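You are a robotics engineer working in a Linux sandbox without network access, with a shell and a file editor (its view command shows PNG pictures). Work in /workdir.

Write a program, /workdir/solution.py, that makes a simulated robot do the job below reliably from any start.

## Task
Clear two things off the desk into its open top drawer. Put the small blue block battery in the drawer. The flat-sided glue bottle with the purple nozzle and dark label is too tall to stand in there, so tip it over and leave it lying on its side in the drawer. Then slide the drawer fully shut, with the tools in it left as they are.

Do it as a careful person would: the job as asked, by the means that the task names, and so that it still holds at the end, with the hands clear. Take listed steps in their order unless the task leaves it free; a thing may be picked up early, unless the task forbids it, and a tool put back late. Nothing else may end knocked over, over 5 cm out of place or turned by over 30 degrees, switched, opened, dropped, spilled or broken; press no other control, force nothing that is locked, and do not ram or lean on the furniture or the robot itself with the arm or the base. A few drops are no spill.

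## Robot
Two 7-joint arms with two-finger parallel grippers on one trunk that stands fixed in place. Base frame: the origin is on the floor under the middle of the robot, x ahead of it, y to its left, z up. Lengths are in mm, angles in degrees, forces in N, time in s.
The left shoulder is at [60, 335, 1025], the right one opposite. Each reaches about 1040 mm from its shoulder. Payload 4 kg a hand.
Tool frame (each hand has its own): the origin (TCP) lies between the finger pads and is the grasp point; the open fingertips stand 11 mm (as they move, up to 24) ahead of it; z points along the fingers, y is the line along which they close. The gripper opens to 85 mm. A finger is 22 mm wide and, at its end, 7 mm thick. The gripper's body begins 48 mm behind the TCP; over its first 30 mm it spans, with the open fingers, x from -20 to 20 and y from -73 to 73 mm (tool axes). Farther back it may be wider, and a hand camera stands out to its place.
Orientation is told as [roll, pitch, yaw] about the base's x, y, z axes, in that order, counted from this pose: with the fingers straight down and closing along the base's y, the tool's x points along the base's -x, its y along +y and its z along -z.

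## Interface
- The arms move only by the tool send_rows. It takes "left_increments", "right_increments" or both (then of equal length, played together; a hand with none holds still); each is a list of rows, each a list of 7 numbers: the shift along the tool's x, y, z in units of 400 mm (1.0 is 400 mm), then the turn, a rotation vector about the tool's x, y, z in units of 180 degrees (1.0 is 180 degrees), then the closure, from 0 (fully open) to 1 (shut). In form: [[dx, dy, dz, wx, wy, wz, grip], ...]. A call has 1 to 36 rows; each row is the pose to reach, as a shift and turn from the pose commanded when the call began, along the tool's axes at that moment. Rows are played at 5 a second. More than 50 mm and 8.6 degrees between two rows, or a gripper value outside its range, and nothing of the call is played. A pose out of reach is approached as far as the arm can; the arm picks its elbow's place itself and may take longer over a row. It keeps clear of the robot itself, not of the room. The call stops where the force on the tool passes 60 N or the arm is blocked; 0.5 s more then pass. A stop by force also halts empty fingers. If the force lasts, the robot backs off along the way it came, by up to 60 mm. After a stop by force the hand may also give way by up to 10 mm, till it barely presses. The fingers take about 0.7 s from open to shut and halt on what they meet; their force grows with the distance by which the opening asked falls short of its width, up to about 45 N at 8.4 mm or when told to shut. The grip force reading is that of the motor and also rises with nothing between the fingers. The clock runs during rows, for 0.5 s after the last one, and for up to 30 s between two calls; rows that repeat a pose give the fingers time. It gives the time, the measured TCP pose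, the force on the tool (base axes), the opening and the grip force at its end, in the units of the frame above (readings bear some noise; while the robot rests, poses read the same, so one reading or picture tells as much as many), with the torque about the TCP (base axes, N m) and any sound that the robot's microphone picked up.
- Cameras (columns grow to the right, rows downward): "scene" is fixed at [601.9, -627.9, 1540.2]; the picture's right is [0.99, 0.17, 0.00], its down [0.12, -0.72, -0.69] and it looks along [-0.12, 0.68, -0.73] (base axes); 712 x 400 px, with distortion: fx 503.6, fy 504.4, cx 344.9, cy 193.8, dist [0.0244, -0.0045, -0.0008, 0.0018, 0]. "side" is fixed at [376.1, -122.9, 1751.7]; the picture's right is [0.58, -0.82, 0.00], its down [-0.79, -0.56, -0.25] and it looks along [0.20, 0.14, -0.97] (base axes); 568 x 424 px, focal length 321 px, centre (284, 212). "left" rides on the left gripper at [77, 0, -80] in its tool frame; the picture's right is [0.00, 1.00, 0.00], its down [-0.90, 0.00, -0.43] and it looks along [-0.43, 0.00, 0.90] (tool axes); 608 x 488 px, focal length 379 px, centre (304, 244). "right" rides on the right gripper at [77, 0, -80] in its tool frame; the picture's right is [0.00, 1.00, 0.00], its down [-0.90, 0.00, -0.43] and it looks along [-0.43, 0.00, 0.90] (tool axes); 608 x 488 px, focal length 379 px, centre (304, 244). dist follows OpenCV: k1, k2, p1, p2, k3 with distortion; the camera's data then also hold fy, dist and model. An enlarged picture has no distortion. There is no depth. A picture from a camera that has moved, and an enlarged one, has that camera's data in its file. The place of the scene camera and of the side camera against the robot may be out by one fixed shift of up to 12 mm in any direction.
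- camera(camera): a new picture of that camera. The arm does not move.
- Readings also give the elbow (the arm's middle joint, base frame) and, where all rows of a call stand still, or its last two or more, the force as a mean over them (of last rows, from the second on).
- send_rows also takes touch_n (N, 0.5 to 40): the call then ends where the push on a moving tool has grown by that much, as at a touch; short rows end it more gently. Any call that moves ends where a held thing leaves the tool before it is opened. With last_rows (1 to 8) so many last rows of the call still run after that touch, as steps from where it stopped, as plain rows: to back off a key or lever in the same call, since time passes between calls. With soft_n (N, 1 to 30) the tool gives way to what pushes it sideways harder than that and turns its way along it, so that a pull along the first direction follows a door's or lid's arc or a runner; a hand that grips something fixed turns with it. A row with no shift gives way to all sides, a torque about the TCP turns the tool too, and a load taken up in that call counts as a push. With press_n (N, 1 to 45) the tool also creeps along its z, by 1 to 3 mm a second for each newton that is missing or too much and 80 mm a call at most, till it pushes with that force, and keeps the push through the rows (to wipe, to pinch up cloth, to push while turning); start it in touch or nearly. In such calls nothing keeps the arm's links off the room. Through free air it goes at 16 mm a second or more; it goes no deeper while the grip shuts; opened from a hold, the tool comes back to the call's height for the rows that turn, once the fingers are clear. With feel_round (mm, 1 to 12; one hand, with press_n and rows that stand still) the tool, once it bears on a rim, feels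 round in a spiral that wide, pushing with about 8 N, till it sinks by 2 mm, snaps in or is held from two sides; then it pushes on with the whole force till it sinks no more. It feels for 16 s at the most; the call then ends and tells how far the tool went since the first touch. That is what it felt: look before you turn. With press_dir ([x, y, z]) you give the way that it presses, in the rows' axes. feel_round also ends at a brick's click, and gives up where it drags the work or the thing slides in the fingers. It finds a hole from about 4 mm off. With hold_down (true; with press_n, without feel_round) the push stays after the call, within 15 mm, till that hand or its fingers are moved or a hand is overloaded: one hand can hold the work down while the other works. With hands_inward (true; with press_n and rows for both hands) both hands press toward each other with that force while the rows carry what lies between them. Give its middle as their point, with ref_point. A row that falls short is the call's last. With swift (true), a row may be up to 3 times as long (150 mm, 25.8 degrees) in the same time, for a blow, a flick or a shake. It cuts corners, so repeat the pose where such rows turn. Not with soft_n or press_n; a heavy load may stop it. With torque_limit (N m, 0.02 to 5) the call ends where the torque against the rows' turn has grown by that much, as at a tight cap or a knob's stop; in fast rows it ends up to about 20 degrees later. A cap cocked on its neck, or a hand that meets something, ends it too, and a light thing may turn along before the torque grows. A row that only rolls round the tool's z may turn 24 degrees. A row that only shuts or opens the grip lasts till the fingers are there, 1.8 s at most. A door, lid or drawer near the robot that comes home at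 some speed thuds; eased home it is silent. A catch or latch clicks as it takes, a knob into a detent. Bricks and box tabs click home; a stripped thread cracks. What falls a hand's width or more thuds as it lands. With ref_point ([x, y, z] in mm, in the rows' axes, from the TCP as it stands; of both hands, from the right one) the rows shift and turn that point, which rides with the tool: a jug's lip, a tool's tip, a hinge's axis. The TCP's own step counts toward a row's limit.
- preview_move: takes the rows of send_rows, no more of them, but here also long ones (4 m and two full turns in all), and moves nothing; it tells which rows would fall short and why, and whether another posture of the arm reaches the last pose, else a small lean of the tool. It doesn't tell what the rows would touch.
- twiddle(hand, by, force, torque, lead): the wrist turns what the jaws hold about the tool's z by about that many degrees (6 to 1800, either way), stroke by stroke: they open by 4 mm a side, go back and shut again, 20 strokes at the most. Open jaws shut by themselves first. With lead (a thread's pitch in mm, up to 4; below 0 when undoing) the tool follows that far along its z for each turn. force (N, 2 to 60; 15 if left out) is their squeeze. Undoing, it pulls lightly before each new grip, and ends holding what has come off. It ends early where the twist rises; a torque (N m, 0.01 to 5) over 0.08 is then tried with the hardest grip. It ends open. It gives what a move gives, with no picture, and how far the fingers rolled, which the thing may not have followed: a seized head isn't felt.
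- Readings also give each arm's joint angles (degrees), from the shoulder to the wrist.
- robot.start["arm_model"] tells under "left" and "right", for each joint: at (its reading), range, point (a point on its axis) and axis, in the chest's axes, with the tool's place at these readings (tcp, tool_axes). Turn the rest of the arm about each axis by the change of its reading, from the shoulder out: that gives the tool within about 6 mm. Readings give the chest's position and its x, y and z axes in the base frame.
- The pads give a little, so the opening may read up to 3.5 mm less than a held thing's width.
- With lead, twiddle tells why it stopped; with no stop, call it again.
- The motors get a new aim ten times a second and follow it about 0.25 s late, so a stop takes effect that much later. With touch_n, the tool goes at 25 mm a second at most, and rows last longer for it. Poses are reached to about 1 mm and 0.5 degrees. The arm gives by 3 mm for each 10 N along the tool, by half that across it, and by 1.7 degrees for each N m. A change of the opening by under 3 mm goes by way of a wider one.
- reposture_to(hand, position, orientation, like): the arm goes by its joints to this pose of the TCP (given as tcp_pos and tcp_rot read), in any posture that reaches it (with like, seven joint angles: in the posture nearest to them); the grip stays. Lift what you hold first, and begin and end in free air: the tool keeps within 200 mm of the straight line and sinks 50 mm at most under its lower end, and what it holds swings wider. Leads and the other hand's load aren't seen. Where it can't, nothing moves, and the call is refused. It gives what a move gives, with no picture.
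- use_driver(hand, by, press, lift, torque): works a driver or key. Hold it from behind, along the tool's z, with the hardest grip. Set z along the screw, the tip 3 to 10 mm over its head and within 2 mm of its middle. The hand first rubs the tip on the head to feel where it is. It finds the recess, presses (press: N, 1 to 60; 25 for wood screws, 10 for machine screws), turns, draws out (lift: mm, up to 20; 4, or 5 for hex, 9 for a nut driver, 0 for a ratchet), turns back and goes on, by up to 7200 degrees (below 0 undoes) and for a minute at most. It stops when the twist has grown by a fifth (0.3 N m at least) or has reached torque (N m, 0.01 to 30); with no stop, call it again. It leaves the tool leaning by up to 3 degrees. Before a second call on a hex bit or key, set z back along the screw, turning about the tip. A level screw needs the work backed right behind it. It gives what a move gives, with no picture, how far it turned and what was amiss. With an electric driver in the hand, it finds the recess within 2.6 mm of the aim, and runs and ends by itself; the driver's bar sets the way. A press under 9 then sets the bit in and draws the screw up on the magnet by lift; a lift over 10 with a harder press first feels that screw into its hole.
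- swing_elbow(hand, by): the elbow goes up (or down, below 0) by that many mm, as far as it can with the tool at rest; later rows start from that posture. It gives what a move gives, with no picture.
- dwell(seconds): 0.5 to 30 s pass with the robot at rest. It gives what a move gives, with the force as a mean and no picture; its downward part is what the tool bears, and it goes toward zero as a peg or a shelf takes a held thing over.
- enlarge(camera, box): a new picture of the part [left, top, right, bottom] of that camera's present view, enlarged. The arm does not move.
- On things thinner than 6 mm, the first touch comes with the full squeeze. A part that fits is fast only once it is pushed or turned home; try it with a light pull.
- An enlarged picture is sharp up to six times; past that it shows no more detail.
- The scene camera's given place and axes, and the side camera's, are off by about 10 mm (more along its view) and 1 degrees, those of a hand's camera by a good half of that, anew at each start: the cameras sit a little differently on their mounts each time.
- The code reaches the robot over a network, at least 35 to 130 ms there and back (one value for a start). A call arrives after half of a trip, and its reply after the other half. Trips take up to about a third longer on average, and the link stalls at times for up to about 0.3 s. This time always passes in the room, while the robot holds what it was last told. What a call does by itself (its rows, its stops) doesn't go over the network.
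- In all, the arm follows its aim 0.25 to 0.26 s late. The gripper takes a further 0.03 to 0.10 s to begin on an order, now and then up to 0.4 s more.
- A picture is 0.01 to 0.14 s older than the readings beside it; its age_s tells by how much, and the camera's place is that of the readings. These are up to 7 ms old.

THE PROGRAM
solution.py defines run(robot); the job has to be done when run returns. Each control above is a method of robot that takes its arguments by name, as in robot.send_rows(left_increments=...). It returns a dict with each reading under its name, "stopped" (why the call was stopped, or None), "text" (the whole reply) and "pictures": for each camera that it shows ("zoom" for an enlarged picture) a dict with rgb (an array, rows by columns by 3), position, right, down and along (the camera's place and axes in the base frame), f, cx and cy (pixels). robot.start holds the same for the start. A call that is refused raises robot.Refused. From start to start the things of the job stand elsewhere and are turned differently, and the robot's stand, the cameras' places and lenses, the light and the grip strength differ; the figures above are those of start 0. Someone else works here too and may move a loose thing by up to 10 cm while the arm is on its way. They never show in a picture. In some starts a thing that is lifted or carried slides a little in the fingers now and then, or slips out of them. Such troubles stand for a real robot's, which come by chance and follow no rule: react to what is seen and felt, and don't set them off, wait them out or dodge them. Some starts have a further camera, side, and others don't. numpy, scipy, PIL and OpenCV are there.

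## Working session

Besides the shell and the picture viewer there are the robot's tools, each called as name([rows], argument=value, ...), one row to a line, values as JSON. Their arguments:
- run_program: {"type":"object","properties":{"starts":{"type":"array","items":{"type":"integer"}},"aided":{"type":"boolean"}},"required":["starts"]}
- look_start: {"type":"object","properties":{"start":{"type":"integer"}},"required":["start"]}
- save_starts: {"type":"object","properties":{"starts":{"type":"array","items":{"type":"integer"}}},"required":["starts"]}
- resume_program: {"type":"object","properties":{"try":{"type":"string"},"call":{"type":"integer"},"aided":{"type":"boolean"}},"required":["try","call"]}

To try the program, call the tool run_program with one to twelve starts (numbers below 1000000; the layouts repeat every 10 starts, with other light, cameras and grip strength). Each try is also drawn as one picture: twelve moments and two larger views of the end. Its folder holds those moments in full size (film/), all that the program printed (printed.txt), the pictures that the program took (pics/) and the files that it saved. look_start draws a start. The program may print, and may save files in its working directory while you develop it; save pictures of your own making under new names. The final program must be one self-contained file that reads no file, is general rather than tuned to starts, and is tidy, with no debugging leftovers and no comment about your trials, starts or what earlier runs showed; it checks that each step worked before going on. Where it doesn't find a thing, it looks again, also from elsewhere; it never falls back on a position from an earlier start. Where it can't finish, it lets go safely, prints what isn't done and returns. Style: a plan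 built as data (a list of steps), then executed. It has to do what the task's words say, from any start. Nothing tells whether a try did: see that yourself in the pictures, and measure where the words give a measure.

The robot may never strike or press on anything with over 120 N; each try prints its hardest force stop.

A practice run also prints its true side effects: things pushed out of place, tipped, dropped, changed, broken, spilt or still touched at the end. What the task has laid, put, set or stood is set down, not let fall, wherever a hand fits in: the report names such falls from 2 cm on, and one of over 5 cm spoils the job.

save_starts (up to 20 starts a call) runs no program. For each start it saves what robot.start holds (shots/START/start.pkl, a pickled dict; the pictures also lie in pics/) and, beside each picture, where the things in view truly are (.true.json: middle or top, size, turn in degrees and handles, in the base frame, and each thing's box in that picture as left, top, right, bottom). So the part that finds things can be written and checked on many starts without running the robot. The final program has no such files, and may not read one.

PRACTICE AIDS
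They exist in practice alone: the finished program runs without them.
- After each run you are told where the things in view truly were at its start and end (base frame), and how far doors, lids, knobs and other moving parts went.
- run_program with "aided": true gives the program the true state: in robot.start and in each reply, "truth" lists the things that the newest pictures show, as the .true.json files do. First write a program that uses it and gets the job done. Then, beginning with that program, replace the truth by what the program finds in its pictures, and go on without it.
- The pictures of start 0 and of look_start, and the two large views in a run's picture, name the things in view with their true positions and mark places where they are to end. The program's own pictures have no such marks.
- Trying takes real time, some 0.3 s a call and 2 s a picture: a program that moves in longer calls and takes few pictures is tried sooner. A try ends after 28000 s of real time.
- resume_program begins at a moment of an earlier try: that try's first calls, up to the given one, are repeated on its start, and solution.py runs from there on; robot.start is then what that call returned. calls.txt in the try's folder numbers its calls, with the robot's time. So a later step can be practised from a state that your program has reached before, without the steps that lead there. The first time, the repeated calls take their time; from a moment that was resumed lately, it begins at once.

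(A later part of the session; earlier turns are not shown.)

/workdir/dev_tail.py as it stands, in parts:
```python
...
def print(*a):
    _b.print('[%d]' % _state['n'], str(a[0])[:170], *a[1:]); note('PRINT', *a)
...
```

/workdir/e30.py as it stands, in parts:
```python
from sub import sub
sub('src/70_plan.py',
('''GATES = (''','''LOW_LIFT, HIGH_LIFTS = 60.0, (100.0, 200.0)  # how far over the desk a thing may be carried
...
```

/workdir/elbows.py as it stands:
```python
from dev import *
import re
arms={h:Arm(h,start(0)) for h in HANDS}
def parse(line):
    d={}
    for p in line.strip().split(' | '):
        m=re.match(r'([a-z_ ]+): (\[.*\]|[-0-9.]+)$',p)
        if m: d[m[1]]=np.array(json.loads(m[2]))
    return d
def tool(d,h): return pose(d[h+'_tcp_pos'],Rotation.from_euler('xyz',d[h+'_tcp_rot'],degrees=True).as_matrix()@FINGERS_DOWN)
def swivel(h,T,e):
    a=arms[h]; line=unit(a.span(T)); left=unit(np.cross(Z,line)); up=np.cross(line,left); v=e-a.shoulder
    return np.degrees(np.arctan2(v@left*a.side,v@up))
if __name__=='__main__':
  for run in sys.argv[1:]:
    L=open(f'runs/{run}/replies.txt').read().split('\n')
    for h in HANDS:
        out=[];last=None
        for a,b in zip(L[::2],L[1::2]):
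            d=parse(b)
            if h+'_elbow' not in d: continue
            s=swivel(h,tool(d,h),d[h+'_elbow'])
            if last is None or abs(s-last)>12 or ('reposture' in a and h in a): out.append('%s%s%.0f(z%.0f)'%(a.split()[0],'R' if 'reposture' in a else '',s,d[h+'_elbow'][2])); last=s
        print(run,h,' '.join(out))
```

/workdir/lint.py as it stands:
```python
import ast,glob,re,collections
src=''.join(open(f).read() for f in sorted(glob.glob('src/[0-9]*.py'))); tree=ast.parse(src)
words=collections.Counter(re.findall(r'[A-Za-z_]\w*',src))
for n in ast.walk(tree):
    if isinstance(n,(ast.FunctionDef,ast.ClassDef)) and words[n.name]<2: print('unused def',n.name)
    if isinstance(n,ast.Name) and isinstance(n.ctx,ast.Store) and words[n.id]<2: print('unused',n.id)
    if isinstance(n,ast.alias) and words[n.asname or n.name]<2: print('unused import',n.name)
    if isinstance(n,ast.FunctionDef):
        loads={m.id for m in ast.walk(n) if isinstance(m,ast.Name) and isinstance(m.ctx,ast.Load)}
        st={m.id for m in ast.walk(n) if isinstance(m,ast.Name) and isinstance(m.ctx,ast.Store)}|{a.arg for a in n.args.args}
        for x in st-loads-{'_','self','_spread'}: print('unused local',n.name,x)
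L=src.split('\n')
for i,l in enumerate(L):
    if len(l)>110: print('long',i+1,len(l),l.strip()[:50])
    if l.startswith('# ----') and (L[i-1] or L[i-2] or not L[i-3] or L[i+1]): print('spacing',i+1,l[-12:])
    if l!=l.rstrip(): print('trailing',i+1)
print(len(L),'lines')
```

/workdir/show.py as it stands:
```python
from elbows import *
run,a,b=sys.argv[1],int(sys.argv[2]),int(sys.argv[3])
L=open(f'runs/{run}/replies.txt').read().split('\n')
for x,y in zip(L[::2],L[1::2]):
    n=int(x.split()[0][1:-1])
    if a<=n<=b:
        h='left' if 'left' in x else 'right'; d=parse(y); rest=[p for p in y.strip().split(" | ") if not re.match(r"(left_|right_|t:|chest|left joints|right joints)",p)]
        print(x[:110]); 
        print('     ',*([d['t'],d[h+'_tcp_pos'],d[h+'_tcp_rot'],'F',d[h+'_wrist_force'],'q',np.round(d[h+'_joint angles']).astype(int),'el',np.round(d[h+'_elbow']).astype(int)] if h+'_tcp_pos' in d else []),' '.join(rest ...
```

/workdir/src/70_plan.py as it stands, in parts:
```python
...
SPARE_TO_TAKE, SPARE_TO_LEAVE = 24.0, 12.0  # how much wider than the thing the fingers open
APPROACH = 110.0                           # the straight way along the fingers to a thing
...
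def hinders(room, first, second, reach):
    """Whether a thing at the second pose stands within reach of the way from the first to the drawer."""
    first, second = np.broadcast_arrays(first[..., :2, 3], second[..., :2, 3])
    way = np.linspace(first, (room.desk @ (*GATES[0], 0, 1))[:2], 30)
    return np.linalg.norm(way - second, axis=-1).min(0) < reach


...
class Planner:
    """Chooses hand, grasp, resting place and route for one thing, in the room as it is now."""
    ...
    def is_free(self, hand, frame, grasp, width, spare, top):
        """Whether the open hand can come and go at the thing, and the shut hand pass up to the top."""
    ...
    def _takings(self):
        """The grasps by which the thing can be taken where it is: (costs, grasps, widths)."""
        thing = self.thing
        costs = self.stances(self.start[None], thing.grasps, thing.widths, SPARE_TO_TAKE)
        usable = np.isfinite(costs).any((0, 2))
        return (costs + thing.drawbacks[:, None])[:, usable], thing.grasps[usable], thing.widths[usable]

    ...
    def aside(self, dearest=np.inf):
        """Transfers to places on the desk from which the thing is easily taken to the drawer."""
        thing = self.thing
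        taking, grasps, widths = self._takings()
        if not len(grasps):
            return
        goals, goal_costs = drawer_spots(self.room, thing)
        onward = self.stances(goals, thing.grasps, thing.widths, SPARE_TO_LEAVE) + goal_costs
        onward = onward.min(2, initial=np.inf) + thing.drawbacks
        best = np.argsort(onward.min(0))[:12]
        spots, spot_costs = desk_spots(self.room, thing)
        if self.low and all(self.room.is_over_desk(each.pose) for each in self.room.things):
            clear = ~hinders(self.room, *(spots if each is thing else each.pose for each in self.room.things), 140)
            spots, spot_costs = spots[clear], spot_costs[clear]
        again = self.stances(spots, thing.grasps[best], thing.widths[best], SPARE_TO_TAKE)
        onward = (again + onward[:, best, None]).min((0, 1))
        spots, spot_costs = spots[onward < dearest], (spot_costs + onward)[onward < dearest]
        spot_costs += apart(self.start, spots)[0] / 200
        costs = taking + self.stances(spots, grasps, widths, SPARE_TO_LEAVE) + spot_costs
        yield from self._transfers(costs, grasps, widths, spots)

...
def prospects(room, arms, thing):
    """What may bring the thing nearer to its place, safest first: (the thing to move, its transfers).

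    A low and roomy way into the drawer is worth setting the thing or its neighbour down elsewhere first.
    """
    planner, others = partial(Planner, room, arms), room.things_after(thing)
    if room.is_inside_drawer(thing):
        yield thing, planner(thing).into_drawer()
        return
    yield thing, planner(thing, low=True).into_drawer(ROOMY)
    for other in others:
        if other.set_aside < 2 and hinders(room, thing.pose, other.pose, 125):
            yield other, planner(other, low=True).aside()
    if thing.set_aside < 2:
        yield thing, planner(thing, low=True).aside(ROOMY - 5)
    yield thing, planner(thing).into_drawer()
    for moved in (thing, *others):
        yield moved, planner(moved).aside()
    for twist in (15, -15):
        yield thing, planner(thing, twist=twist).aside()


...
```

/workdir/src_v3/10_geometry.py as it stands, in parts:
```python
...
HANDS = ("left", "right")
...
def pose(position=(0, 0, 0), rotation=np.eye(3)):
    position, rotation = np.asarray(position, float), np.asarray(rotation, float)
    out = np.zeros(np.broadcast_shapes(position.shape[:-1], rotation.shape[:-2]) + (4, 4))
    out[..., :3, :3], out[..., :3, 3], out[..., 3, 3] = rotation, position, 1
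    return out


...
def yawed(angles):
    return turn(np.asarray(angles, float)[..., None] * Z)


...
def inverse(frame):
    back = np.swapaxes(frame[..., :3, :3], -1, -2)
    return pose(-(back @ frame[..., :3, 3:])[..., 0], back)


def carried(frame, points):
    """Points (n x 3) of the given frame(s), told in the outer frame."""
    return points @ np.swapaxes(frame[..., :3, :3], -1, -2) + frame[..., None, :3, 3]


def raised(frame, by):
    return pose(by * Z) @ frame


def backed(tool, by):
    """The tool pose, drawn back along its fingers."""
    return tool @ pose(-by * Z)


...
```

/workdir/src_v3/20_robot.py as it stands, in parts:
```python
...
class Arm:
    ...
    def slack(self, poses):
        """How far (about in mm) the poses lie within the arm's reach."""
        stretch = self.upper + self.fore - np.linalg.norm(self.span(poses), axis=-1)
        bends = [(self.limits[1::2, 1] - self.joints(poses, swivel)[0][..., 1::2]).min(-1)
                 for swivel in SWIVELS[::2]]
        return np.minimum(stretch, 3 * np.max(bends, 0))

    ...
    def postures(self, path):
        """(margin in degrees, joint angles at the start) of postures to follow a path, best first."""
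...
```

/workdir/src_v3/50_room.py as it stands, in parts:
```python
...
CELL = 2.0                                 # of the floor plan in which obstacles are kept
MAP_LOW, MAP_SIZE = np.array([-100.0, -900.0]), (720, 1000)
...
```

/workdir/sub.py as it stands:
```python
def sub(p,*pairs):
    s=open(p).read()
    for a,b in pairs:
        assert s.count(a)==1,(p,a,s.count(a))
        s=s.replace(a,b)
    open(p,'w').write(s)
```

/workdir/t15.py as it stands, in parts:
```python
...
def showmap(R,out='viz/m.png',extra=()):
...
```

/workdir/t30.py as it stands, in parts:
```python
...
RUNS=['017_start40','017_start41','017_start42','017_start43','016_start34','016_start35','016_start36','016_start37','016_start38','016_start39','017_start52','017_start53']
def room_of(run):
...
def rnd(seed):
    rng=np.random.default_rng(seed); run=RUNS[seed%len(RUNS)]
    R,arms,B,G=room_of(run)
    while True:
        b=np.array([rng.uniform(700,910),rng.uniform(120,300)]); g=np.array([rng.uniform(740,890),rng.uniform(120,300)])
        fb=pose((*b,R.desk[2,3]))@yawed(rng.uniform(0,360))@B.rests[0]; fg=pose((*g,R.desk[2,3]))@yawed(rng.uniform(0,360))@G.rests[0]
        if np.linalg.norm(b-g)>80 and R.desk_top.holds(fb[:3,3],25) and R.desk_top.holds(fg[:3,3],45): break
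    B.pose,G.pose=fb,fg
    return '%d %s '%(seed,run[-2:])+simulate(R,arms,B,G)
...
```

```bash
cd /workdir && kill -- -$(cat /tmp/bash_jobs.1000/b0f20e817624/pid); sleep 1; python - <<'EOF'
from t30 import *
for r in RUNS:
    R,a,B,G=room_of(r); print(r,R.desk[:3,3],np.degrees(np.arctan2(R.desk[1,0],R.desk[0,0])).round(),B.pose[:2,3],G.pose[:2,3])
EOF
```

```text
017_start40 [ 690.2 -168.8  750.3] 0.0 [699.9 167.8] [860.2 251. ]
017_start41 [ 689.4 -119.8  750.1] -0.0 [863.2 203.9] [783.6 187.3]
017_start42 [ 690.5 -120.3  752. ] -0.0 [896.8 195.9] [875.6 284.2]
017_start43 [ 689.6 -120.5  751.4] -0.0 [902.6 221.2] [775.1 129.4]
016_start34 [ 688.9 -120.7  752.4] -0.0 [906.4 326. ] [739.4 414.1]
016_start35 [ 640.9 -119.3  750.4] 0.0 [777.7 143.2] [812.5 291.3]
016_start36 [784.3 -21.5 750.2] 45.0 [635.5 245.7] [730.3 145.6]
016_start37 [609.2 368.5 749.2] 45.0 [482.4 769.3] [519.6 522.4]
016_start38 [691.  -70.9 750.4] 0.0 [718.5 139.2] [799.6 199.4]
016_start39 [ 638.7 -170.2  751.9] -0.0 [658.  -56.3] [847.4 194.3]
017_start52 [ 689.7 -120.2  751.4] -0.0 [895.7 195.4] [874.7 283.7]
017_start53 [ 691.  -119.6  750.8] -0.0 [905.5 221.5] [777.3 129.4]
```

```bash
cd /workdir && python - <<'EOF'
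from sub import sub
s=open('t30.py').read()
a=s.index('        b=np.array([rng'); b=s.index('    B.pose,G.pose=fb,fg')
s=s[:a]+'''        b=np.array([rng.uniform(12,220),rng.uniform(110,450)]); g=np.array([rng.uniform(45,210),rng.uniform(150,540)])
        fb=R.desk@pose((*b,0))@yawed(rng.uniform(0,360))@B.rests[0]; fg=R.desk@pose((*g,0))@yawed(rng.uniform(0,360))@G.rests[0]
        if 80<np.linalg.norm(b-g)<320: break
'''+s[b:]
open('t30.py','w').write(s)
sub('src/70_plan.py',('''            clear = ~hinders(self.room, *(spots if each is thing else each.pose for each in self.room.things), 140)
''','''            first, second = (spots if each is thing else each.pose for each in self.room.things)
            clear = ~hinders(self.room, first, second, 140)
'''))
EOF
python lint.py; J=2 OMP_NUM_THREADS=1 OPENBLAS_NUM_THREADS=1 timeout 3000 python t30.py 0 60 > o1.txt 2>&1; cat o1.txt
```

```text
unused def run
1728 lines
Still running in the background as job /tmp/bash_jobs.1000/02e719ca02fa (pid 30954).
```

```bash
cd /workdir && sleep 240; cat o1.txt
```

```text
0 40 B[144. 202.] G[ 52. 156.]: Gr>75,375^20(31s) Br>in^36(5s) Gr>in^20(5s)
1 41 B[118. 433.] G[ 69. 520.]: Bl>in^36(7s) Gl>in^20(6s)
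2 42 B[ 66. 211.] G[179. 186.]: Br>in^36(7s) Gr>in^60(5s)
3 43 B[ 30. 191.] G[177. 377.]: Bl>in^36(7s) Gl>100,375^20(11s) Gl>in^20(5s)
4 34 B[208. 284.] G[206. 182.]: Bl>in^36(6s) Gr>in^20(4s)
5 35 B[179. 385.] G[130. 261.]: Bl>in^60(7s) Gl>in^20(5s)
6 36 B[ 14. 443.] G[181. 456.]: Bl>in^36(6s) Gr>in^20(4s)
7 37 B[142. 415.] G[173. 238.]: Bl>in^36(
multiprocessing/resource_tracker.py:479: UserWarning: resource_tracker: There appear to be 6 leaked semaphore objects to clean up at shutdown: {'/mp-ud65pxz0', '/mp-u0dzftnd', '/mp-zj95k6z3', '/mp-9js_n5c1', '/mp-419xkt9s', '/mp-_l8mfl50'}
  warnings.warn(
s) Gl>in^20(4s)
13 41 B[192. 401.] G[179. 252.]: Bl>in^36(6s) Gl>125,175^20(10s) Gr>in^20(5s)
14 42 B[185. 233.] G[161. 485.]: Bl>in^36(6s) Gl>100,475^20(10s) Gl>in^20(5s)
15 43 B[156. 387.] G[102. 167.]: Bl>in^36(7s) Gl>in^20(4s)
16 34 B[194. 400.] G[ 52. 463.]: Gl>100,225^20(17s) Gr>225,125^20(42s) Bl>in^36(6s) Gr>in^20(6s)
17 35 B[188. 165.] G[137. 294.]: Bl>in^36(6s) Gr>in^20(5s)
18 36 B[ 95. 354.] G[ 91. 182.]: Gl>200,125^20(29s) Bl>in^36(6s) Gl>in^20(6s)
19 37 B[ 99. 425.] G[ 90. 173.]: Bl>in^60(9s) Gl>in^20(6s)
20 38 B[ 70. 267.] G[ 65. 354.]: Bl>in^36(8s) Gl>in^20(6s)
21 39 B[174. 316.] G[162. 185.]: Bl>in^36(8s) Gr>in^20(6s)
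22 52 B[ 88. 178.] G[ 60. 405.]: Bl>in^36(10s) Gl>100,325^20(14s) Gl>in^20(6s)
23 53 B[156. 328.] G[ 66. 194.]: Gl>100,500^20(25s) Bl>in^36(7s) Gl>in^20(6s)
24 40 B[ 81. 248.] G[140. 347.]: Br>in^36(7s) Gl>in^20(6s)
25 41 B[ 45. 110.] G[ 81. 294.]: Br>in^36(9s) Gl>in^20(5s)
26 42 B[114. 190.] G[ 56. 428.]: Bl>in^36(8s) Gl>in^20(5s)
27 43 B[157. 217.] G[ 65. 276.]: Br>in^36(6s) Gr>in^20(5s)
28 34 B[189. 411.] G[171. 163.]: Bl>in^36(7s) Gr>in^20(5s)
29 35 B[ 22. 282.] G[131. 253.]: Br>in^36(7s) Gl>in^20(6s)
30 36 B[ 61. 256.] G[ 60. 381.]: Bl>in^36(7s) Gr>in^20(6s)
31 37 B[200. 133.] G[156. 334.]: Bl>in^36(9s) Gl>in^20(6s)
32 38 B[181. 437.] G[ 72. 176.]: Gl>225,150^20(33s) Bl>in^36(6s) Gl>in^20(5s)
33 39 B[104. 303.] G[195. 249.]: Bl>in^36(8s) Gr>in^20(5s)
34 52 B[195. 416.] G[131. 526.]: Gl>100,250^20(18s) Gl>75,500^20(17s) Gl>100,250^20(18s) Bl>in^200(24s) Gl>in^20(5s)
35 53 B[ 82. 266.] G[199. 519.]: Bl>in^36(7s) Gl>125,450^20(12s) Gl>in^20(5s)
36 40 B[ 50. 245.] G[192. 307.]: Br>in^36(7s) Gl>125,275^20(11s) Gr>in^20(4s)
37 41 B[158. 335.] G[ 56. 424.]: Bl>in^36(6s) Gr>in^20(4s)
38 42 B[113. 195.] G[164. 397.]: Bl>in^36(6s) Gl>100,300^20(11s) Gr>in^20(5s)
39 43 B[ 43. 188.] G[200. 410.]: Bl>in^36(8s) Gl>in^20(4s)
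40 34 B[164. 346.] G[200. 173.]: Bl>in^36(6s) Gr>in^20(5s)
41 35 B[210. 371.] G[ 66. 473.]: Bl>in^36(7s) Gl>in^20(5s)
42 36 B[173. 259.] G[187. 422.]: Bl>in^36(7s) Gl>in^20(4s)
43 37 B[168. 200.] G[114. 326.]: Bl>in^36(7s) Gl>in^20(5s)
44 38 B[ 46. 225.] G[157. 390.]: Bl>in^36(7s) Gl>in^20(4s)
45 39 B[131. 290.] G[171. 467.]: Bl>in^36(6s) Gl>in^20(5s)
46 52 B[200. 136.] G[ 90. 393.]: Gl>100,300^20(55s) Gl>100,300^20(56s) Gl>100,300^20(59s) Gl>100,300^20(60s) Gl>100,300^20(62s) Gl>100,300^20(56s) LOOP
47 53 B[166. 366.] G[122. 190.]: Bl>in^36(6s) Gl>in^20(4s)
48 40 B[ 93. 313.] G[130. 421.]: Br>in^36(7s) Gl>in^20(4s)
49 41 B[ 87. 312.] G[110. 393.]: Bl>in^36(6s) Gl>125,175^20(11s) Gr>in^20(5s)
50 42 B[176. 393.] G[135. 530.]: Bl>in^36(7s) Gl>in^20(5s)
51 43 B[208. 214.] G[ 87. 237.]: Gl>100,375^20(12s) Gl>100,375^20(19s) Gl>100,375^20(21s) Gl>100,375^20(21s) Gl>100,375^20(21s) Gl>100,375^20(20s) LOOP
52 34 B[140. 305.] G[131. 152.]: Bl>in^36(7s) Gr>in^20(6s)
53 35 B[ 14. 354.] G[100. 514.]: Bl>in^36(9s) Gl>in^20(7s)
54 36 B[ 58. 286.] G[ 58. 375.]: Br>in^36(7s) Gl>in^20(6s)
55 37 B[185. 406.] G[ 81. 240.]: Bl>in^36(10s) Gl>175,175^20(16s) Gl>in^20(6s)
56 38 B[163. 116.] G[207. 433.]: Br>in^36(8s) Gl>in^20(6s)
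57 39 B[209. 437.] G[136. 402.]: Gl>150,-50^20(16s) Bl>in^36(7s) Gr>in^20(6s)
58 52 B[ 76. 409.] G[ 85. 231.]: Gl>200,500^20(20s) Bl>in^36(6s) Gl>in^20(6s)
59 53 B[134. 391.] G[ 64. 297.]: Gl>75,525^20(51s) Bl>in^36(6s) Gl>in^20(5s)
```

```bash
cd /workdir && cat > t31.py <<'EOF'
from t30 import *
import t30
def show(R,arms,B,G):
    D=inverse(R.desk); print(np.round((D@B.pose)[:2,3]),np.round((D@G.pose)[:2,3]), 'yaw', np.degrees(np.arctan2(B.pose[1,0],B.pose[0,0])).round())
    showmap(R,'viz/m%s.png'%seed)
    for withG in (1,0):
        if not withG: G.pose=None
        P=Planner(R,arms,B); c,g,w=P._takings(); print(' withG',withG,len(g),np.sort(c.ravel())[:8])
        for i in np.argsort(c.ravel())[:5]:
            h,k=divmod(i,len(g))
            if not np.isfinite(c.ravel()[i]): break
            tool=B.pose@g[k]
            print('   ',HANDS[h],w[k],tool[:3,2]*10,tool[2,0].round(1),'slack',arms[HANDS[h]].slack(tool).round(),'posture',round(arms[HANDS[h]].postures([backed(tool,APPROACH),tool])[0][0]),'free',P.is_free(HANDS[h],B.pose,g[k],w[k],SPARE_TO_TAKE,raised(tool,40)))
    return ''
t30.simulate=show
for seed in map(int,sys.argv[1:]): t30.rnd(seed)
EOF
OMP_NUM_THREADS=1 timeout 500 python t31.py 46 51 34 16
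```

```text
[200. 136.] [ 90. 393.] yaw -24.0
 withG 1 1 [40.2  inf]
    right 26.0 [ 3.5  7.9 -5. ] 0.9 slack 9.0 posture 50 free False
 withG 0 1 [40.2  inf]
    right 26.0 [ 3.5  7.9 -5. ] 0.9 slack 9.0 posture 50 free False
[208. 214.] [ 87. 237.] yaw -77.0
 withG 1 0 []
 withG 0 0 []
[195. 416.] [131. 526.] yaw -32.0
 withG 1 0 []
 withG 0 15 [4.7 5.3 5.3 6.4 6.4 7.  7.2 7.2]
    left 17.5 [ 7.3 -4.6 -5. ] 0.9 slack 129.0 posture 50 free True
    left 17.5 [ 6.  -3.7 -7.1] -0.7 slack 96.0 posture 50 free True
    left 17.5 [ 6.  -3.7 -7.1] 0.7 slack 96.0 posture 50 free True
    left 17.5 [ 4.2 -2.7 -8.7] 0.5 slack 43.0 posture 50 free True
    left 17.5 [ 4.2 -2.7 -8.7] -0.5 slack 43.0 posture 44 free True
[194. 400.] [ 52. 463.] yaw 67.0
 withG 1 0 []
 withG 0 15 [5.2 5.7 5.7 6.5 6.5 7.5 7.7 7.7]
    left 26.0 [ 7.9 -3.5 -5. ] 0.9 slack 154.0 posture 50 free True
    left 26.0 [ 6.5 -2.8 -7.1] 0.7 slack 116.0 posture 50 free True
    left 26.0 [ 6.5 -2.8 -7.1] -0.7 slack 116.0 posture 50 free True
    left 26.0 [ 4.6 -2.  -8.7] -0.5 slack 56.0 posture 40 free True
    left 26.0 [ 4.6 -2.  -8.7] 0.5 slack 56.0 posture 50 free True
```

View /workdir/viz/m51.png

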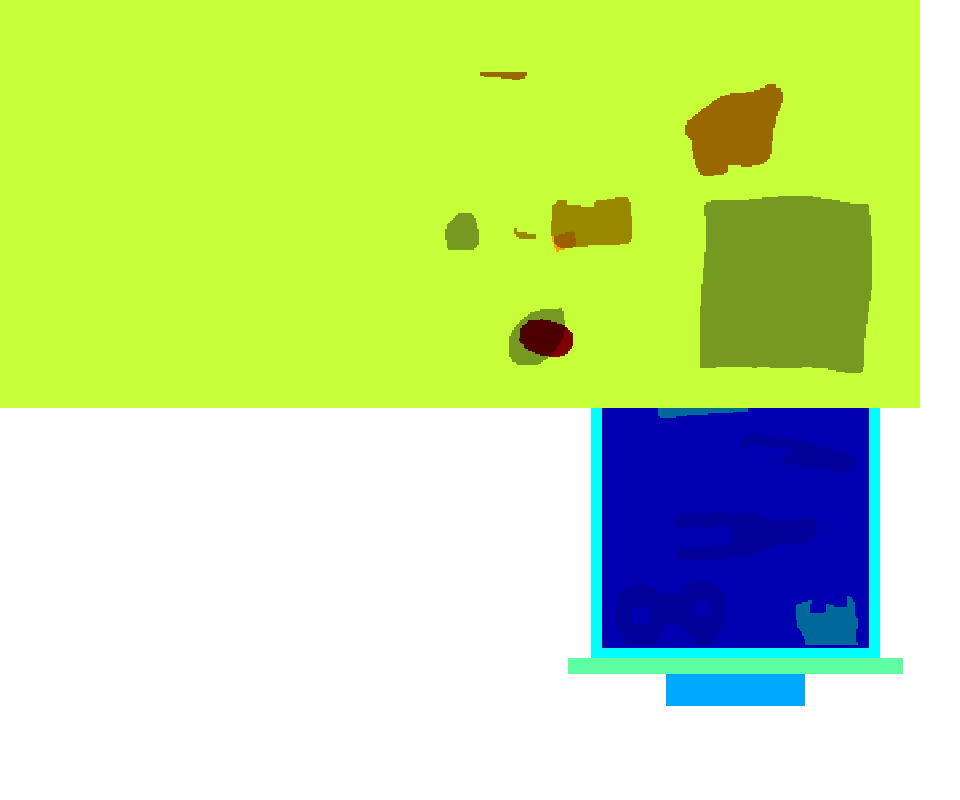

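```bash
cd /workdir && python - <<'EOF'
from t30 import *
for r in RUNS:
    R,a,B,G=room_of(r)
    D=inverse(R.desk)
    out=[]
    for d,b,t in R.desk_clutter.obstacles:
        lab,n=ndimage.label(d==0)
        for i in range(1,n+1):
            c=np.argwhere(lab==i); p=carried(D,np.c_[c*CELL+MAP_LOW,0*c[:,0]])[:,:2]
            if p[:,0].min()<290 and len(c)>20: out.append('(%.0f..%.0f,%.0f..%.0f h%.0f)'%(p[:,0].min(),p[:,0].max(),p[:,1].min(),p[:,1].max(),t-b))
    print(r,*out)
EOF
```

```text
017_start40 (283..351,298..442 h24) (290..404,-66..60 h40)
017_start41 (281..348,263..405 h24) (288..395,-45..63 h40)
017_start42 (201..265,129..231 h24) (213..219,251..275 h24) (289..396,-43..63 h40)
017_start43 (200..262,131..231 h24) (212..224,251..277 h24)
016_start34 (281..349,321..467 h24) (287..389,-43..63 h40)
016_start35 (282..419,-72..178 h40)
016_start36 (283..347,273..377 h24) (289..384,-45..60 h40)
016_start37 (286..351,159..261 h24)
016_start38 (284..352,278..424 h24) (287..403,-72..62 h40)
016_start39 (188..210,-169..-167 h24) (218..238,-167..-165 h24) (235..262,-79..39 h24) (282..350,257..403 h24) (287..397,-45..61 h40)
017_start52 (202..264,131..229 h24) (288..404,-57..63 h40)
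017_start53 (203..265,130..230 h24) (215..221,250..274 h24)
```

```bash
cd /workdir && python - <<'EOF'
from sub import sub
sub('src/70_plan.py',('''        if other.set_aside < 2 and hinders''','''        if not other.set_aside and hinders'''),
('''        yield moved, planner(moved).aside()
''','''        if moved.set_aside < 3:
            yield moved, planner(moved).aside()
'''))
EOF
python lint.py; sh build.sh; sed -n '/^def prospects/,/^def panel/p' solution.py
```

```text
unused def run
1729 lines
def prospects(room, arms, thing):
    """What may bring the thing nearer to its place, safest first: (the thing to move, its transfers).

    A low and roomy way into the drawer is worth setting the thing or its neighbour down elsewhere first.
    """
    planner, others = partial(Planner, room, arms), room.things_after(thing)
    if room.is_inside_drawer(thing):
        yield thing, planner(thing).into_drawer()
        return
    yield thing, planner(thing, low=True).into_drawer(ROOMY)
    for other in others:
        if not other.set_aside and hinders(room, thing.pose, other.pose, 125):
            yield other, planner(other, low=True).aside()
    if thing.set_aside < 2:
        yield thing, planner(thing, low=True).aside(ROOMY - 5)
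    yield thing, planner(thing).into_drawer()
    for moved in (thing, *others):
        if moved.set_aside < 3:
            yield moved, planner(moved).aside()
    for twist in (15, -15):
        yield thing, planner(thing, twist=twist).aside()


def panel_contacts(pulling):
```

run_program(starts=[63,46,51,73,56,62])

```text
start 63: the program ran to its end; ended at 558 s after 181 calls; force stops 0; side effects: none; picture: runs/018_start63/film.png
truly, at the start (base frame, mm): block battery middle [904.0, 222.0, 774.0], turned -88.0 degrees; top desk drawer floor top [640.0, -120.0, 594.0], turned -90.0 degrees; glue bottle middle [776.0, 130.0, 837.0], turned 137.0 degrees; top desk drawer middle [643.0, -120.0, 621.0], slid to 300.0 (shut 0.0, open 380.0); tape measure middle [505.0, -230.0, 627.0], turned -82.0 degrees; microfibre cloth middle [842.0, -182.0, 753.0]; pliers middle [597.0, -131.0, 602.0], turned -86.0 degrees; insulating tape middle [515.0, -75.0, 603.0], turned -50.0 degrees; marker pen middle [700.0, -195.0, 603.0], turned -100.0 degrees
truly, at the end (base frame, mm): block battery middle [600.0, -95.0, 603.0], turned -58.0 degrees; top desk drawer floor top [568.0, -120.0, 594.0], turned -90.0 degrees; glue bottle middle [791.0, 378.0, 837.0], turned 140.0 degrees; top desk drawer middle [572.0, -120.0, 621.0], slid to 371.6 (shut 0.0, open 380.0)
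truly, parts that move: top desk drawer slides from 0 (shut) to 380 (open) mm: 300 at the start, 300 to 371.6 on the way, 371.6 at the end; tester slider slides from 0 (shut) to 14 (open) mm: -0 at the start, -0 to -0 on the way, -0 at the end; sprung jaw slides from 0 (shut) to 3 (open) mm: -0 at the start, -0 to -0 on the way, -0 at the end; connector lever seven turns from 0 (shut) to 16 (open) degrees: -0 at the start, -0 to -0 on the way, -0 at the end; supply voltage dial turns from 0 (shut) to 150 (open) degrees: 0 at the start, 0 to 0 on the way, 0 at the end; middle desk drawer slides from 0 (shut) to 380 (open) mm: 0 at the start, 0 to 0 on the way, 0 at the end
[111] carrying the battery: the battery doesn't come to rest where it should
[120] carrying the battery: the battery doesn't come to rest where it should
[124] carrying the battery: the left hand was stopped on its way: stopped in row 13 (left hand): the held thing left the tool; the commanded pose is now the measured one
[146] lay the glue bottle in the drawer: no hand can take the glue bottle where it is
[155] lay the glue bottle in the drawer: no hand can take the glue bottle where it is
[161] lay the glue bottle in the drawer: no hand can take the glue bottle where it is
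[167] lay the glue bottle in the drawer: no hand can take the glue bottle where it is
[173] lay the glue bottle in the drawer: no hand can take the glue bottle where it is
[179] lay the glue bottle in the drawer: no hand can take the glue bottle where it is
[181] Not done: lay the glue bottle in the drawer; slide the drawer shut

start 46: the program ran to its end; ended at 456 s after 165 calls; force stops 0; side effects: none; picture: runs/018_start46/film.png
truly, at the start (base frame, mm): block battery middle [635.0, 246.0, 774.0], turned -37.0 degrees; top desk drawer floor top [750.0, -56.0, 594.0], turned -45.0 degrees; glue bottle middle [730.0, 146.0, 837.0], turned -139.0 degrees; top desk drawer middle [752.0, -54.0, 621.0], slid to 300.0 (shut 0.0, open 380.0); insulating tape middle [573.0, -63.0, 603.0], turned -45.0 degrees; insulating tape middle [629.0, -113.0, 603.0], turned -5.0 degrees; tape measure middle [732.0, -230.0, 627.0], turned -37.0 degrees; pliers middle [728.0, -94.0, 602.0], turned -41.0 degrees
truly, at the end (base frame, mm): block battery middle [846.0, 209.0, 618.0], turned -45.0 degrees; glue bottle middle [921.0, 236.0, 615.0], turned 81.0 degrees; top desk drawer middle [964.0, 158.0, 621.0], slid to -0.0 (shut 0.0, open 380.0); red holder lead middle [558.0, 681.0, 751.0]
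truly, parts that move: top desk drawer slides from 0 (shut) to 380 (open) mm: 300 at the start, -0 to 370.1 on the way, -0 at the end; tester slider slides from 0 (shut) to 14 (open) mm: -0 at the start, -0 to -0 on the way, -0 at the end; sprung jaw slides from 0 (shut) to 3 (open) mm: -0 at the start, -0 to -0 on the way, -0 at the end; connector lever seven turns from 0 (shut) to 16 (open) degrees: -0 at the start, -0 to -0 on the way, -0 at the end; connector lever five turns from 0 (shut) to 16 (open) degrees: -0 at the start, -0 to -0 on the way, -0 at the end; connector lever six turns from 0 (shut) to 16 (open) degrees: -0 at the start, -0 to -0 on the way, -0 at the end; connector lever eight turns from 0 (shut) to 16 (open) degrees: -0 at the start, -0 to -0 on the way, -0 at the end; middle desk drawer slides from 0 (shut) to 380 (open) mm: 0 at the start, 0 to 0 on the way, 0 at the end
[165] Done.

start 51: the program ran to its end; ended at 633 s after 272 calls; force stops 0; side effects: none; picture: runs/018_start51/film.png
truly, at the start (base frame, mm): block battery middle [864.0, 205.0, 774.0], turned -78.0 degrees; top desk drawer floor top [640.0, -120.0, 594.0], turned -90.0 degrees; glue bottle middle [784.0, 188.0, 837.0], turned 144.0 degrees; top desk drawer middle [643.0, -120.0, 621.0], slid to 300.0 (shut 0.0, open 380.0); tape measure middle [505.0, -230.0, 627.0], turned -82.0 degrees
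truly, at the end (base frame, mm): block battery middle [830.0, -153.0, 618.0], turned 0.0 degrees; glue bottle middle [963.0, -26.0, 615.0], turned -132.0 degrees; top desk drawer middle [943.0, -120.0, 621.0], slid to -0.0 (shut 0.0, open 380.0)
truly, parts that move: top desk drawer slides from 0 (shut) to 380 (open) mm: 300 at the start, -0 to 370.5 on the way, -0 at the end; tester slider slides from 0 (shut) to 14 (open) mm: -0 at the start, -0 to -0 on the way, -0 at the end; sprung jaw slides from 0 (shut) to 3 (open) mm: -0 at the start, -0 to -0 on the way, -0 at the end; middle desk drawer slides from 0 (shut) to 380 (open) mm: 0 at the start, 0 to 0 on the way, 0 at the end; connector lever seven turns from 0 (shut) to 16 (open) degrees: -0 at the start, -0 to -0 on the way, -0 at the end; connector lever five turns from 0 (shut) to 16 (open) degrees: -0 at the start, -0 to -0 on the way, -0 at the end; connector lever eight turns from 0 (shut) to 16 (open) degrees: -0 at the start, -0 to -0 on the way, -0 at the end; connector lever six turns from 0 (shut) to 16 (open) degrees: -0 at the start, -0 to -0 on the way, -0 at the end
[80] put the battery in the drawer: the battery seemed to have been moved
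[95] carrying the glue bottle: the left hand was stopped on its way: stopped in row 8 (left hand): the held thing left the tool; the commanded pose is now the measured one
[156] carrying the battery: the left hand was stopped on its way: stopped in row 15 (left hand): the held thing left the tool; the commanded pose is now the measured one
[272] Done.

start 73: the program ran to its end; ended at 499 s after 190 calls; force stops 0; side effects: none; picture: runs/018_start73/film.png
truly, at the start (base frame, mm): block battery middle [904.0, 222.0, 774.0], turned -88.0 degrees; top desk drawer floor top [640.0, -120.0, 594.0], turned -90.0 degrees; glue bottle middle [776.0, 130.0, 837.0], turned 137.0 degrees; top desk drawer middle [643.0, -120.0, 621.0], slid to 300.0 (shut 0.0, open 380.0); tape measure middle [505.0, -230.0, 627.0], turned -82.0 degrees; microfibre cloth middle [842.0, -182.0, 753.0]
truly, at the end (base frame, mm): block battery middle [908.0, -252.0, 618.0], turned -179.0 degrees; glue bottle middle [968.0, -47.0, 615.0], turned 12.0 degrees; top desk drawer middle [943.0, -120.0, 621.0], slid to -0.0 (shut 0.0, open 380.0)
truly, parts that move: top desk drawer slides from 0 (shut) to 380 (open) mm: 300 at the start, -0 to 369.1 on the way, -0 at the end; tester slider slides from 0 (shut) to 14 (open) mm: -0 at the start, -0 to -0 on the way, -0 at the end; sprung jaw slides from 0 (shut) to 3 (open) mm: -0 at the start, -0 to -0 on the way, -0 at the end; connector lever seven turns from 0 (shut) to 16 (open) degrees: -0 at the start, -0 to -0 on the way, -0 at the end; connector lever five turns from 0 (shut) to 16 (open) degrees: -0 at the start, -0 to -0 on the way, -0 at the end; connector lever eight turns from 0 (shut) to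 16 (open) degrees: -0 at the start, -0 to -0 on the way, -0 at the end; middle desk drawer slides from 0 (shut) to 380 (open) mm: 0 at the start, 0 to 0 on the way, 0 at the end
[74] put the battery in the drawer: the battery seemed to have been moved
[190] Done.

start 56: the program ran to its end; ended at 411 s after 165 calls; force stops 0; side effects: none; picture: runs/018_start56/film.png
truly, at the start (base frame, mm): block battery middle [635.0, 246.0, 774.0], turned -37.0 degrees; top desk drawer floor top [750.0, -56.0, 594.0], turned -45.0 degrees; glue bottle middle [730.0, 146.0, 837.0], turned -139.0 degrees; top desk drawer middle [752.0, -54.0, 621.0], slid to 300.0 (shut 0.0, open 380.0); battery tester middle [779.0, 431.0, 764.0], turned -42.0 degrees; drilled plywood offcut middle [730.0, 493.0, 754.0], turned 37.0 degrees; tester slider middle [809.0, 417.0, 773.0], slid to -0.0 (shut 0.0, open 14.0); insulating tape middle [573.0, -63.0, 603.0], turned -45.0 degrees; insulating tape middle [629.0, -113.0, 603.0], turned -5.0 degrees
truly, at the end (base frame, mm): block battery middle [840.0, 201.0, 618.0], turned -45.0 degrees; glue bottle middle [915.0, 233.0, 615.0], turned 93.0 degrees; top desk drawer middle [964.0, 158.0, 621.0], slid to -0.0 (shut 0.0, open 380.0)
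truly, parts that move: top desk drawer slides from 0 (shut) to 380 (open) mm: 300 at the start, -0 to 368.4 on the way, -0 at the end; tester slider slides from 0 (shut) to 14 (open) mm: -0 at the start, -0 to -0 on the way, -0 at the end; sprung jaw slides from 0 (shut) to 3 (open) mm: -0 at the start, -0 to -0 on the way, -0 at the end; connector lever seven turns from 0 (shut) to 16 (open) degrees: -0 at the start, -0 to -0 on the way, -0 at the end; connector lever five turns from 0 (shut) to 16 (open) degrees: -0 at the start, -0 to -0 on the way, -0 at the end; connector lever eight turns from 0 (shut) to 16 (open) degrees: -0 at the start, -0 to -0 on the way, -0 at the end; connector lever six turns from 0 (shut) to 16 (open) degrees: -0 at the start, -0 to -0 on the way, -0 at the end; middle desk drawer slides from 0 (shut) to 380 (open) mm: 0 at the start, 0 to 0 on the way, 0 at the end
[165] Done.

start 62: the program ran to its end; ended at 470 s after 190 calls; force stops 0; side effects: none; picture: runs/018_start62/film.png
truly, at the start (base frame, mm): block battery middle [896.0, 196.0, 774.0], turned -12.0 degrees; top desk drawer floor top [640.0, -120.0, 594.0], turned -90.0 degrees; glue bottle middle [875.0, 284.0, 837.0], turned 23.0 degrees; top desk drawer middle [643.0, -120.0, 621.0], slid to 300.0 (shut 0.0, open 380.0)
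truly, at the end (base frame, mm): block battery middle [940.0, -258.0, 618.0], turned -60.0 degrees; glue bottle middle [971.0, -47.0, 615.0], turned 0.0 degrees; top desk drawer middle [943.0, -120.0, 621.0], slid to -0.0 (shut 0.0, open 380.0)
truly, parts that move: top desk drawer slides from 0 (shut) to 380 (open) mm: 300 at the start, -0 to 368.4 on the way, -0 at the end; tester slider slides from 0 (shut) to 14 (open) mm: -0 at the start, -0 to -0 on the way, -0 at the end; sprung jaw slides from 0 (shut) to 3 (open) mm: -0 at the start, -0 to -0 on the way, -0 at the end; connector lever seven turns from 0 (shut) to 16 (open) degrees: -0 at the start, -0 to -0 on the way, -0 at the end; connector lever five turns from 0 (shut) to 16 (open) degrees: -0 at the start, -0 to -0 on the way, -0 at the end; connector lever eight turns from 0 (shut) to 16 (open) degrees: -0 at the start, -0 to -0 on the way, -0 at the end; connector lever six turns from 0 (shut) to 16 (open) degrees: -0 at the start, -0 to -0 on the way, -0 at the end; middle desk drawer slides from 0 (shut) to 380 (open) mm: 0 at the start, 0 to 0 on the way, 0 at the end
[190] Done.
```

```bash
cd /workdir && grep -v reposture runs/018_start63/log.txt | cut -c1-230; python show.py 018_start63 104 128
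```

```text
[0] desk True [ 680.6 -125.   750. ] [ 421.2 -116.6  750. ] q 0.41
[30] doubts [3.1 3.5]
[30] desk False [ 690.  -119.6  751.3] [ 429.9 -119.6  751.3] q 0.62
[30] locate battery 8 0.56 [903.2 222.1 773.8] [ 0.  0. 10.] False
[30] locate glue bottle 8 0.59 [775.9 129.8 811.3] [ 0.  0. 10.] False
[43] slid drawer False 371.6
[60] widened 373.3 best bottle room 19.2
[60] took battery None
[68]   confirm battery seen 0.19 sight True fit 0.30 colour None [0.6 0.9]
[68]   confirm glue bottle seen 1.00 sight True fit 0.58 colour 1 [0.5 3.2]
[70]   confirm battery seen 1.00 sight True fit 0.80 colour 1 [0.8 1.2]
[70]   confirm glue bottle seen 0.94 sight True fit 0.71 colour 1 [0.7 1.6]
[72]   confirm battery seen 0.47 sight True fit 0.77 colour 1 [0.3 1. ]
[72]   confirm glue bottle seen 0.84 sight True fit 0.67 colour 1 [0.6 0.8]
[74] took glue bottle ('left w42 grasp [ 8. -0.  4.] [-0.9  0.  -0.5] cam 0.9 goal [100. 500.  60.] [0. 0. 1.] lift 85', 41.6, 19.8)
[76]   slid False [-1.1 -0.  -2.6 -0.2 -0.1  0. ] gap 41.6
[78]   slid False [-1.5 -0.1 -2.7 -0.6 -0.2  0. ] gap 41.6
[79] lowered [ 0.3 -1.3  1.7]
[82] delivered glue bottle fell False [790.2 379.1 810.8] [-0.  0. 10.]
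[90] locate glue bottle 2 0.52 [790.6 378.2 811.3] [ 0.  0. 10.] [1.1 0.5]
[96]   confirm battery seen 1.00 sight True fit 0.65 colour 1 [0.4 1.3]
[96]   confirm glue bottle seen 0.59 sight True fit 0.62 colour 1 [0.8 1. ]
[98]   confirm battery seen 1.00 sight True fit 0.69 colour 1 [0.5 1.8]
[98]   confirm glue bottle seen 0.10 sight True fit 0.40 colour None [1.  1.8]
[100]   confirm battery seen 1.00 sight True fit 0.87 colour 1 [0.5 1.3]
[100]   confirm glue bottle seen 0.00 sight True fit 0.00 colour None [4.2 3.1]
[102] took battery ('left w26 grasp [ 0. -6. 10.] [ 0.   0.5 -0.9] cam 0.5 goal [-157. -132. -134.] [0. 0. 1.] lift 69', 26.1, 19.6)
[103]   slid False [0. 0. 0. 0. 0. 0.] gap 26.1
[104]   slid False [0. 0. 0. 0. 0. 0.] gap 19.7
[105]   slid False [0. 0. 0. 0. 0. 0.] gap 19.7
[111] PRINT carrying the battery: the battery doesn't come to rest where it should
[112]   slid False [0. 0. 0. 0. 0. 0.] gap 19.7
[113] reroute True left w26 grasp [ 0. -6. 10.] [-0.   0.5 -0.9] cam 0.5 goal [-157. -132. -134.] [0. 0. 1.] lift -85 1
[114]   slid False [0. 0. 0. 0. 0. 0.] gap 19.7
[120] PRINT carrying the battery: the battery doesn't come to rest where it should
[121]   slid False [0. 0. 0. 0. 0. 0.] gap 19.7
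[122] reroute True left w26 grasp [ 0. -6. 10.] [-0.   0.5 -0.9] cam 0.5 goal [213. 341.  22.] [0. 0. 1.] lift 69 10
[123]   slid False [0. 0. 0. 0. 0. 0.] gap 19.7
[124] PRINT carrying the battery: the left hand was stopped on its way: stopped in row 13 (left hand): the held thing left the tool; the commanded pose is now the measured one
[128] delivered battery fell True [702.2 -64.1 773.9] [ 0.1  0.  10. ]
[135] locate battery 2 0.69 [601.9 -94.5 604. ] [8.5 5.3 0. ] [199.6 125.7]
[146] locate battery 4 0.63 [601.8 -94.  604. ] [8.4 5.4 0. ] [199.6 126. ]
[146] took battery None
[146] took glue bottle None
[146] took glue bottle None
[146] took glue bottle None
[146] took glue bottle None
[146] took glue bottle None
[146] took glue bottle None
[146] PRINT lay the glue bottle in the drawer: no hand can take the glue bottle where it is
[155] locate glue bottle 2 0.55 [791.  377.7 811.3] [ 0.  0. 10.] [0.7 0.4]
[155] took glue bottle None
[155] took glue bottle None
[155] took glue bottle None
[155] took glue bottle None
[155] took glue bottle None
[155] took glue bottle None
[155] PRINT lay the glue bottle in the drawer: no hand can take the glue bottle where it is
[161] locate glue bottle 2 0.55 [790.9 377.6 811.3] [ 0.  0. 10.] [0.1 2.1]
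[161] took glue bottle None
[161] took glue bottle None
[161] took glue bottle None
[161] took glue bottle None
[161] took glue bottle None
[161] took glue bottle None
[161] PRINT lay the glue bottle in the drawer: no hand can take the glue bottle where it is
[167] locate glue bottle 2 0.55 [791.  377.7 811.3] [ 0.  0. 10.] [0.1 1.5]
[167] took glue bottle None
[167] took glue bottle None
[167] took glue bottle None
[167] took glue bottle None
[167] took glue bottle None
[167] took glue bottle None
[167] PRINT lay the glue bottle in the drawer: no hand can take the glue bottle where it is
[173] locate glue bottle 2 0.56 [790.9 377.7 811.3] [ 0.  0. 10.] [0.1 0.9]
[173] took glue bottle None
[173] took glue bottle None
[173] took glue bottle None
[173] took glue bottle None
[173] took glue bottle None
[173] took glue bottle None
[173] PRINT lay the glue bottle in the drawer: no hand can take the glue bottle where it is
[179] locate glue bottle 2 0.56 [790.8 377.7 811.3] [ 0.  0. 10.] [0.1 2.1]
[179] took glue bottle None
[179] took glue bottle None
[179] took glue bottle None
[179] took glue bottle None
[179] took glue bottle None
[179] took glue bottle None
[179] PRINT lay the glue bottle in the drawer: no hand can take the glue bottle where it is
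[181] PRINT Not done: lay the glue bottle in the drawer; slide the drawer shut
[181] cpu 332 t 558.4
[104] send_rows move<follow<carry<deliver<stow {'left_increments': 27} 
      249.6 [ 533.4 -248.3  819.4] [ 0.1 29.7 90.6] F [ 0.2 -0.3  0.8] q [ 27  64 -37  59  16  42  40] el [ 403  165 1211] 
[105] send_rows move<follow<carry<deliver<stow {'left_increments': 19, 'touch_n': 5} 
      256.8 [ 533.  -245.5  664.9] [ 0.  30.1 89.7] F [-0.3  0.5  3.3] q [ 27  79 -36  59  19  30  45] el [ 428  145 1111] 
[106] send_rows move<lower<deliver<stow<succeeds {'left_increments': 25, 'touch_n': 3} 
      258.1 [ 533.5 -245.6  665. ] [ 0.1 30.  89.7] F [-0.5  0.2 -0.6] q [ 28  79 -36  58  18  30  45] el [ 428  145 1114] stopped in row 3 (left hand): the force on the tool changed by as much as was asked; the commanded pose now lies on the row's line, as far along as the tool got
[107] send_rows set_gap<is_holding<lower<deliver<stow {'left_increments': 3} 
      259.3 [ 532.9 -244.7  664.9] [ 0.1 30.  89.7] F [-0.6 -0.6  0.5] q [ 27  79 -36  59  18  30  45] el [ 430  145 1111] 
[108] send_rows move<lower<deliver<stow<succeeds {'left_increments': 25, 'touch_n': 5} 
      260.8 [ 533.7 -245.6  665. ] [ 0.1 30.  89.7] F [-0.1 -0.3  0.9] q [ 27  79 -36  58  18  30  45] el [ 428  146 1110] stopped in row 4 (left hand): the force on the tool changed by as much as was asked; the commanded pose now lies on the row's line, as far along as the tool got
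[109] send_rows set_gap<is_holding<lower<deliver<stow {'left_increments': 3} 
      262.0 [ 532.8 -245.6  665.1] [ 0.2 30.  89.7] F [0.4 0.3 0.3] q [ 27  79 -36  58  18  30  45] el [ 428  144 1110] 
[110] send_rows move<lower<deliver<stow<succeeds {'left_increments': 25, 'touch_n': 7} 
      263.7 [ 533.7 -246.4  664.9] [ 0.  30.2 89.6] F [ 0.6 -0.1  1.7] q [ 27  79 -36  58  18  30  45] el [ 430  144 1106] stopped in row 5 (left hand): the force on the tool changed by as much as was asked; the commanded pose now lies on the row's line, as far along as the tool got
[111] send_rows set_gap<is_holding<lower<deliver<stow {'left_increments': 3} 
      264.9 [ 532.8 -245.2  664.8] [ 0.  30.2 89.6] F [-0.9 -0.8  0.4] q [ 27  79 -36  59  18  29  45] el [ 429  148 1111] 
[112] send_rows set_gap<is_holding<deliver<stow<succeeds {'left_increments': 3} 
      266.2 [ 532.7 -245.2  664.8] [ 0.  30.2 89.7] F [ 0.3 -0.7  0. ] q [ 27  79 -36  59  18  29  45] el [ 429  148 1111] 
[113] preview_move can_follow<reroute<deliver<stow<succeeds {'left_increments': 3} 
      every row is in reach
[114] send_rows move<follow<carry<deliver<stow {'left_increments': 4} 
      274.1 [ 532.8 -246.3  665. ] [ 0.  29.7 90.2] F [-0.2 -0.4  0.6] q [ 28  78 -35  59  18  30  44] el [ 425  143 1111] 
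[115] send_rows move<lower<deliver<stow<succeeds {'left_increments': 25, 'touch_n': 3} 
      275.5 [ 532.9 -246.5  664.8] [ 0.  29.7 90.1] F [-0.1  0.7 -0.6] q [ 28  78 -35  58  18  30  44] el [ 426  143 1113] stopped in row 4 (left hand): the force on the tool changed by as much as was asked; the commanded pose now lies on the row's line, as far along as the tool got
[116] send_rows set_gap<is_holding<lower<deliver<stow {'left_increments': 3} 
      276.8 [ 533.  -246.6  664.8] [ 0.  29.7 90.2] F [-0.4  0.5 -0.2] q [ 28  78 -35  58  18  30  44] el [ 426  143 1113] 
[117] send_rows move<lower<deliver<stow<succeeds {'left_increments': 25, 'touch_n': 5} 
      278.2 [ 533.6 -247.1  664.8] [ 0.  29.7 90.2] F [ 0.4  1.2 -0.1] q [ 28  79 -35  58  18  30  44] el [ 425  144 1114] stopped in row 4 (left hand): the force on the tool changed by as much as was asked; the commanded pose now lies on the row's line, as far along as the tool got
[118] send_rows set_gap<is_holding<lower<deliver<stow {'left_increments': 3} 
      279.4 [ 532.4 -246.   664.8] [ 0.  29.7 90.1] F [ 0.9  0.6 -0.7] q [ 28  78 -35  59  18  30  44] el [ 425  144 1114] 
[119] send_rows move<lower<deliver<stow<succeeds {'left_increments': 25, 'touch_n': 7} 
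      281.2 [ 533.7 -247.1  664.8] [ 0.  29.7 90.2] F [ 0.   0.4 -0.2] q [ 28  79 -35  58  18  30  44] el [ 426  143 1112] stopped in row 5 (left hand): the force on the tool changed by as much as was asked; the commanded pose now lies on the row's line, as far along as the tool got
[120] send_rows set_gap<is_holding<lower<deliver<stow {'left_increments': 3} 
      282.4 [ 532.6 -246.1  665. ] [ 0.  29.7 90.2] F [ 0.3  1.2 -0.7] q [ 28  78 -35  59  18  30  44] el [ 426  144 1111] 
[121] send_rows set_gap<is_holding<deliver<stow<succeeds {'left_increments': 3} 
      283.6 [ 532.6 -246.2  665. ] [ 0.  29.7 90.2] F [0.3 0.9 0.1] q [ 28  78 -35  59  18  30  44] el [ 426  144 1111] 
[122] preview_move can_follow<reroute<deliver<stow<succeeds {'left_increments': 6} 
      every row is in reach
[123] send_rows move<follow<carry<deliver<stow {'left_increments': 13} 
      287.1 [ 532.1 -245.8  818.9] [ 0.  29.7 90.2] F [-0.1  0.  -0.9] q [ 27  64 -37  60  15  41  41] el [ 399  162 1210] 
[124] send_rows move<follow<carry<deliver<stow {'left_increments': 27} 
      290.2 [700.1 -60.2 818.5] [  0.2  29.9 112.3] F [ 0.3 -0.6  0.4] q [  9  63 -33  60  12  40  40] el [ 431  275 1218] heard: thud stopped in row 13 (left hand): the held thing left the tool; the commanded pose is now the measured one
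[125] send_rows set_gap<is_holding<deliver<stow<succeeds {'left_increments': 3} 
      292.0 [700.2 -59.1 818.6] [  0.4  29.9 112.3] F [-0.4 -0.1 -0.3] q [  9  63 -34  60  12  40  40] el [ 429  279 1215] 
[126] send_rows set_gap<is_holding<deliver<stow<succeeds {'left_increments': 3} 
      293.2 [700.2 -59.  818.6] [  0.4  29.9 112.3] F [0.3 1.1 0.3] q [  9  63 -34  60  12  40  40] el [ 429  279 1215] 
[127] send_rows set_gap<deliver<stow<succeeds<execute {'left_increments': 3} 
      294.8 [700.2 -59.1 818.6] [  0.4  29.9 112.3] F [ 1.  -0.9  0. ] q [  9  63 -34  60  12  40  40] el [ 429  279 1215] 
[128] send_rows move<follow<deliver<stow<succeeds {'left_increments': 17} 
      299.0 [ 699.1  -59.3 1039.7] [  0.4  29.9 112.3] F [ 0.  -0.9 -0.6] q [ 13  52 -34  39   9  70  37] el [ 381  265 1285] 
```

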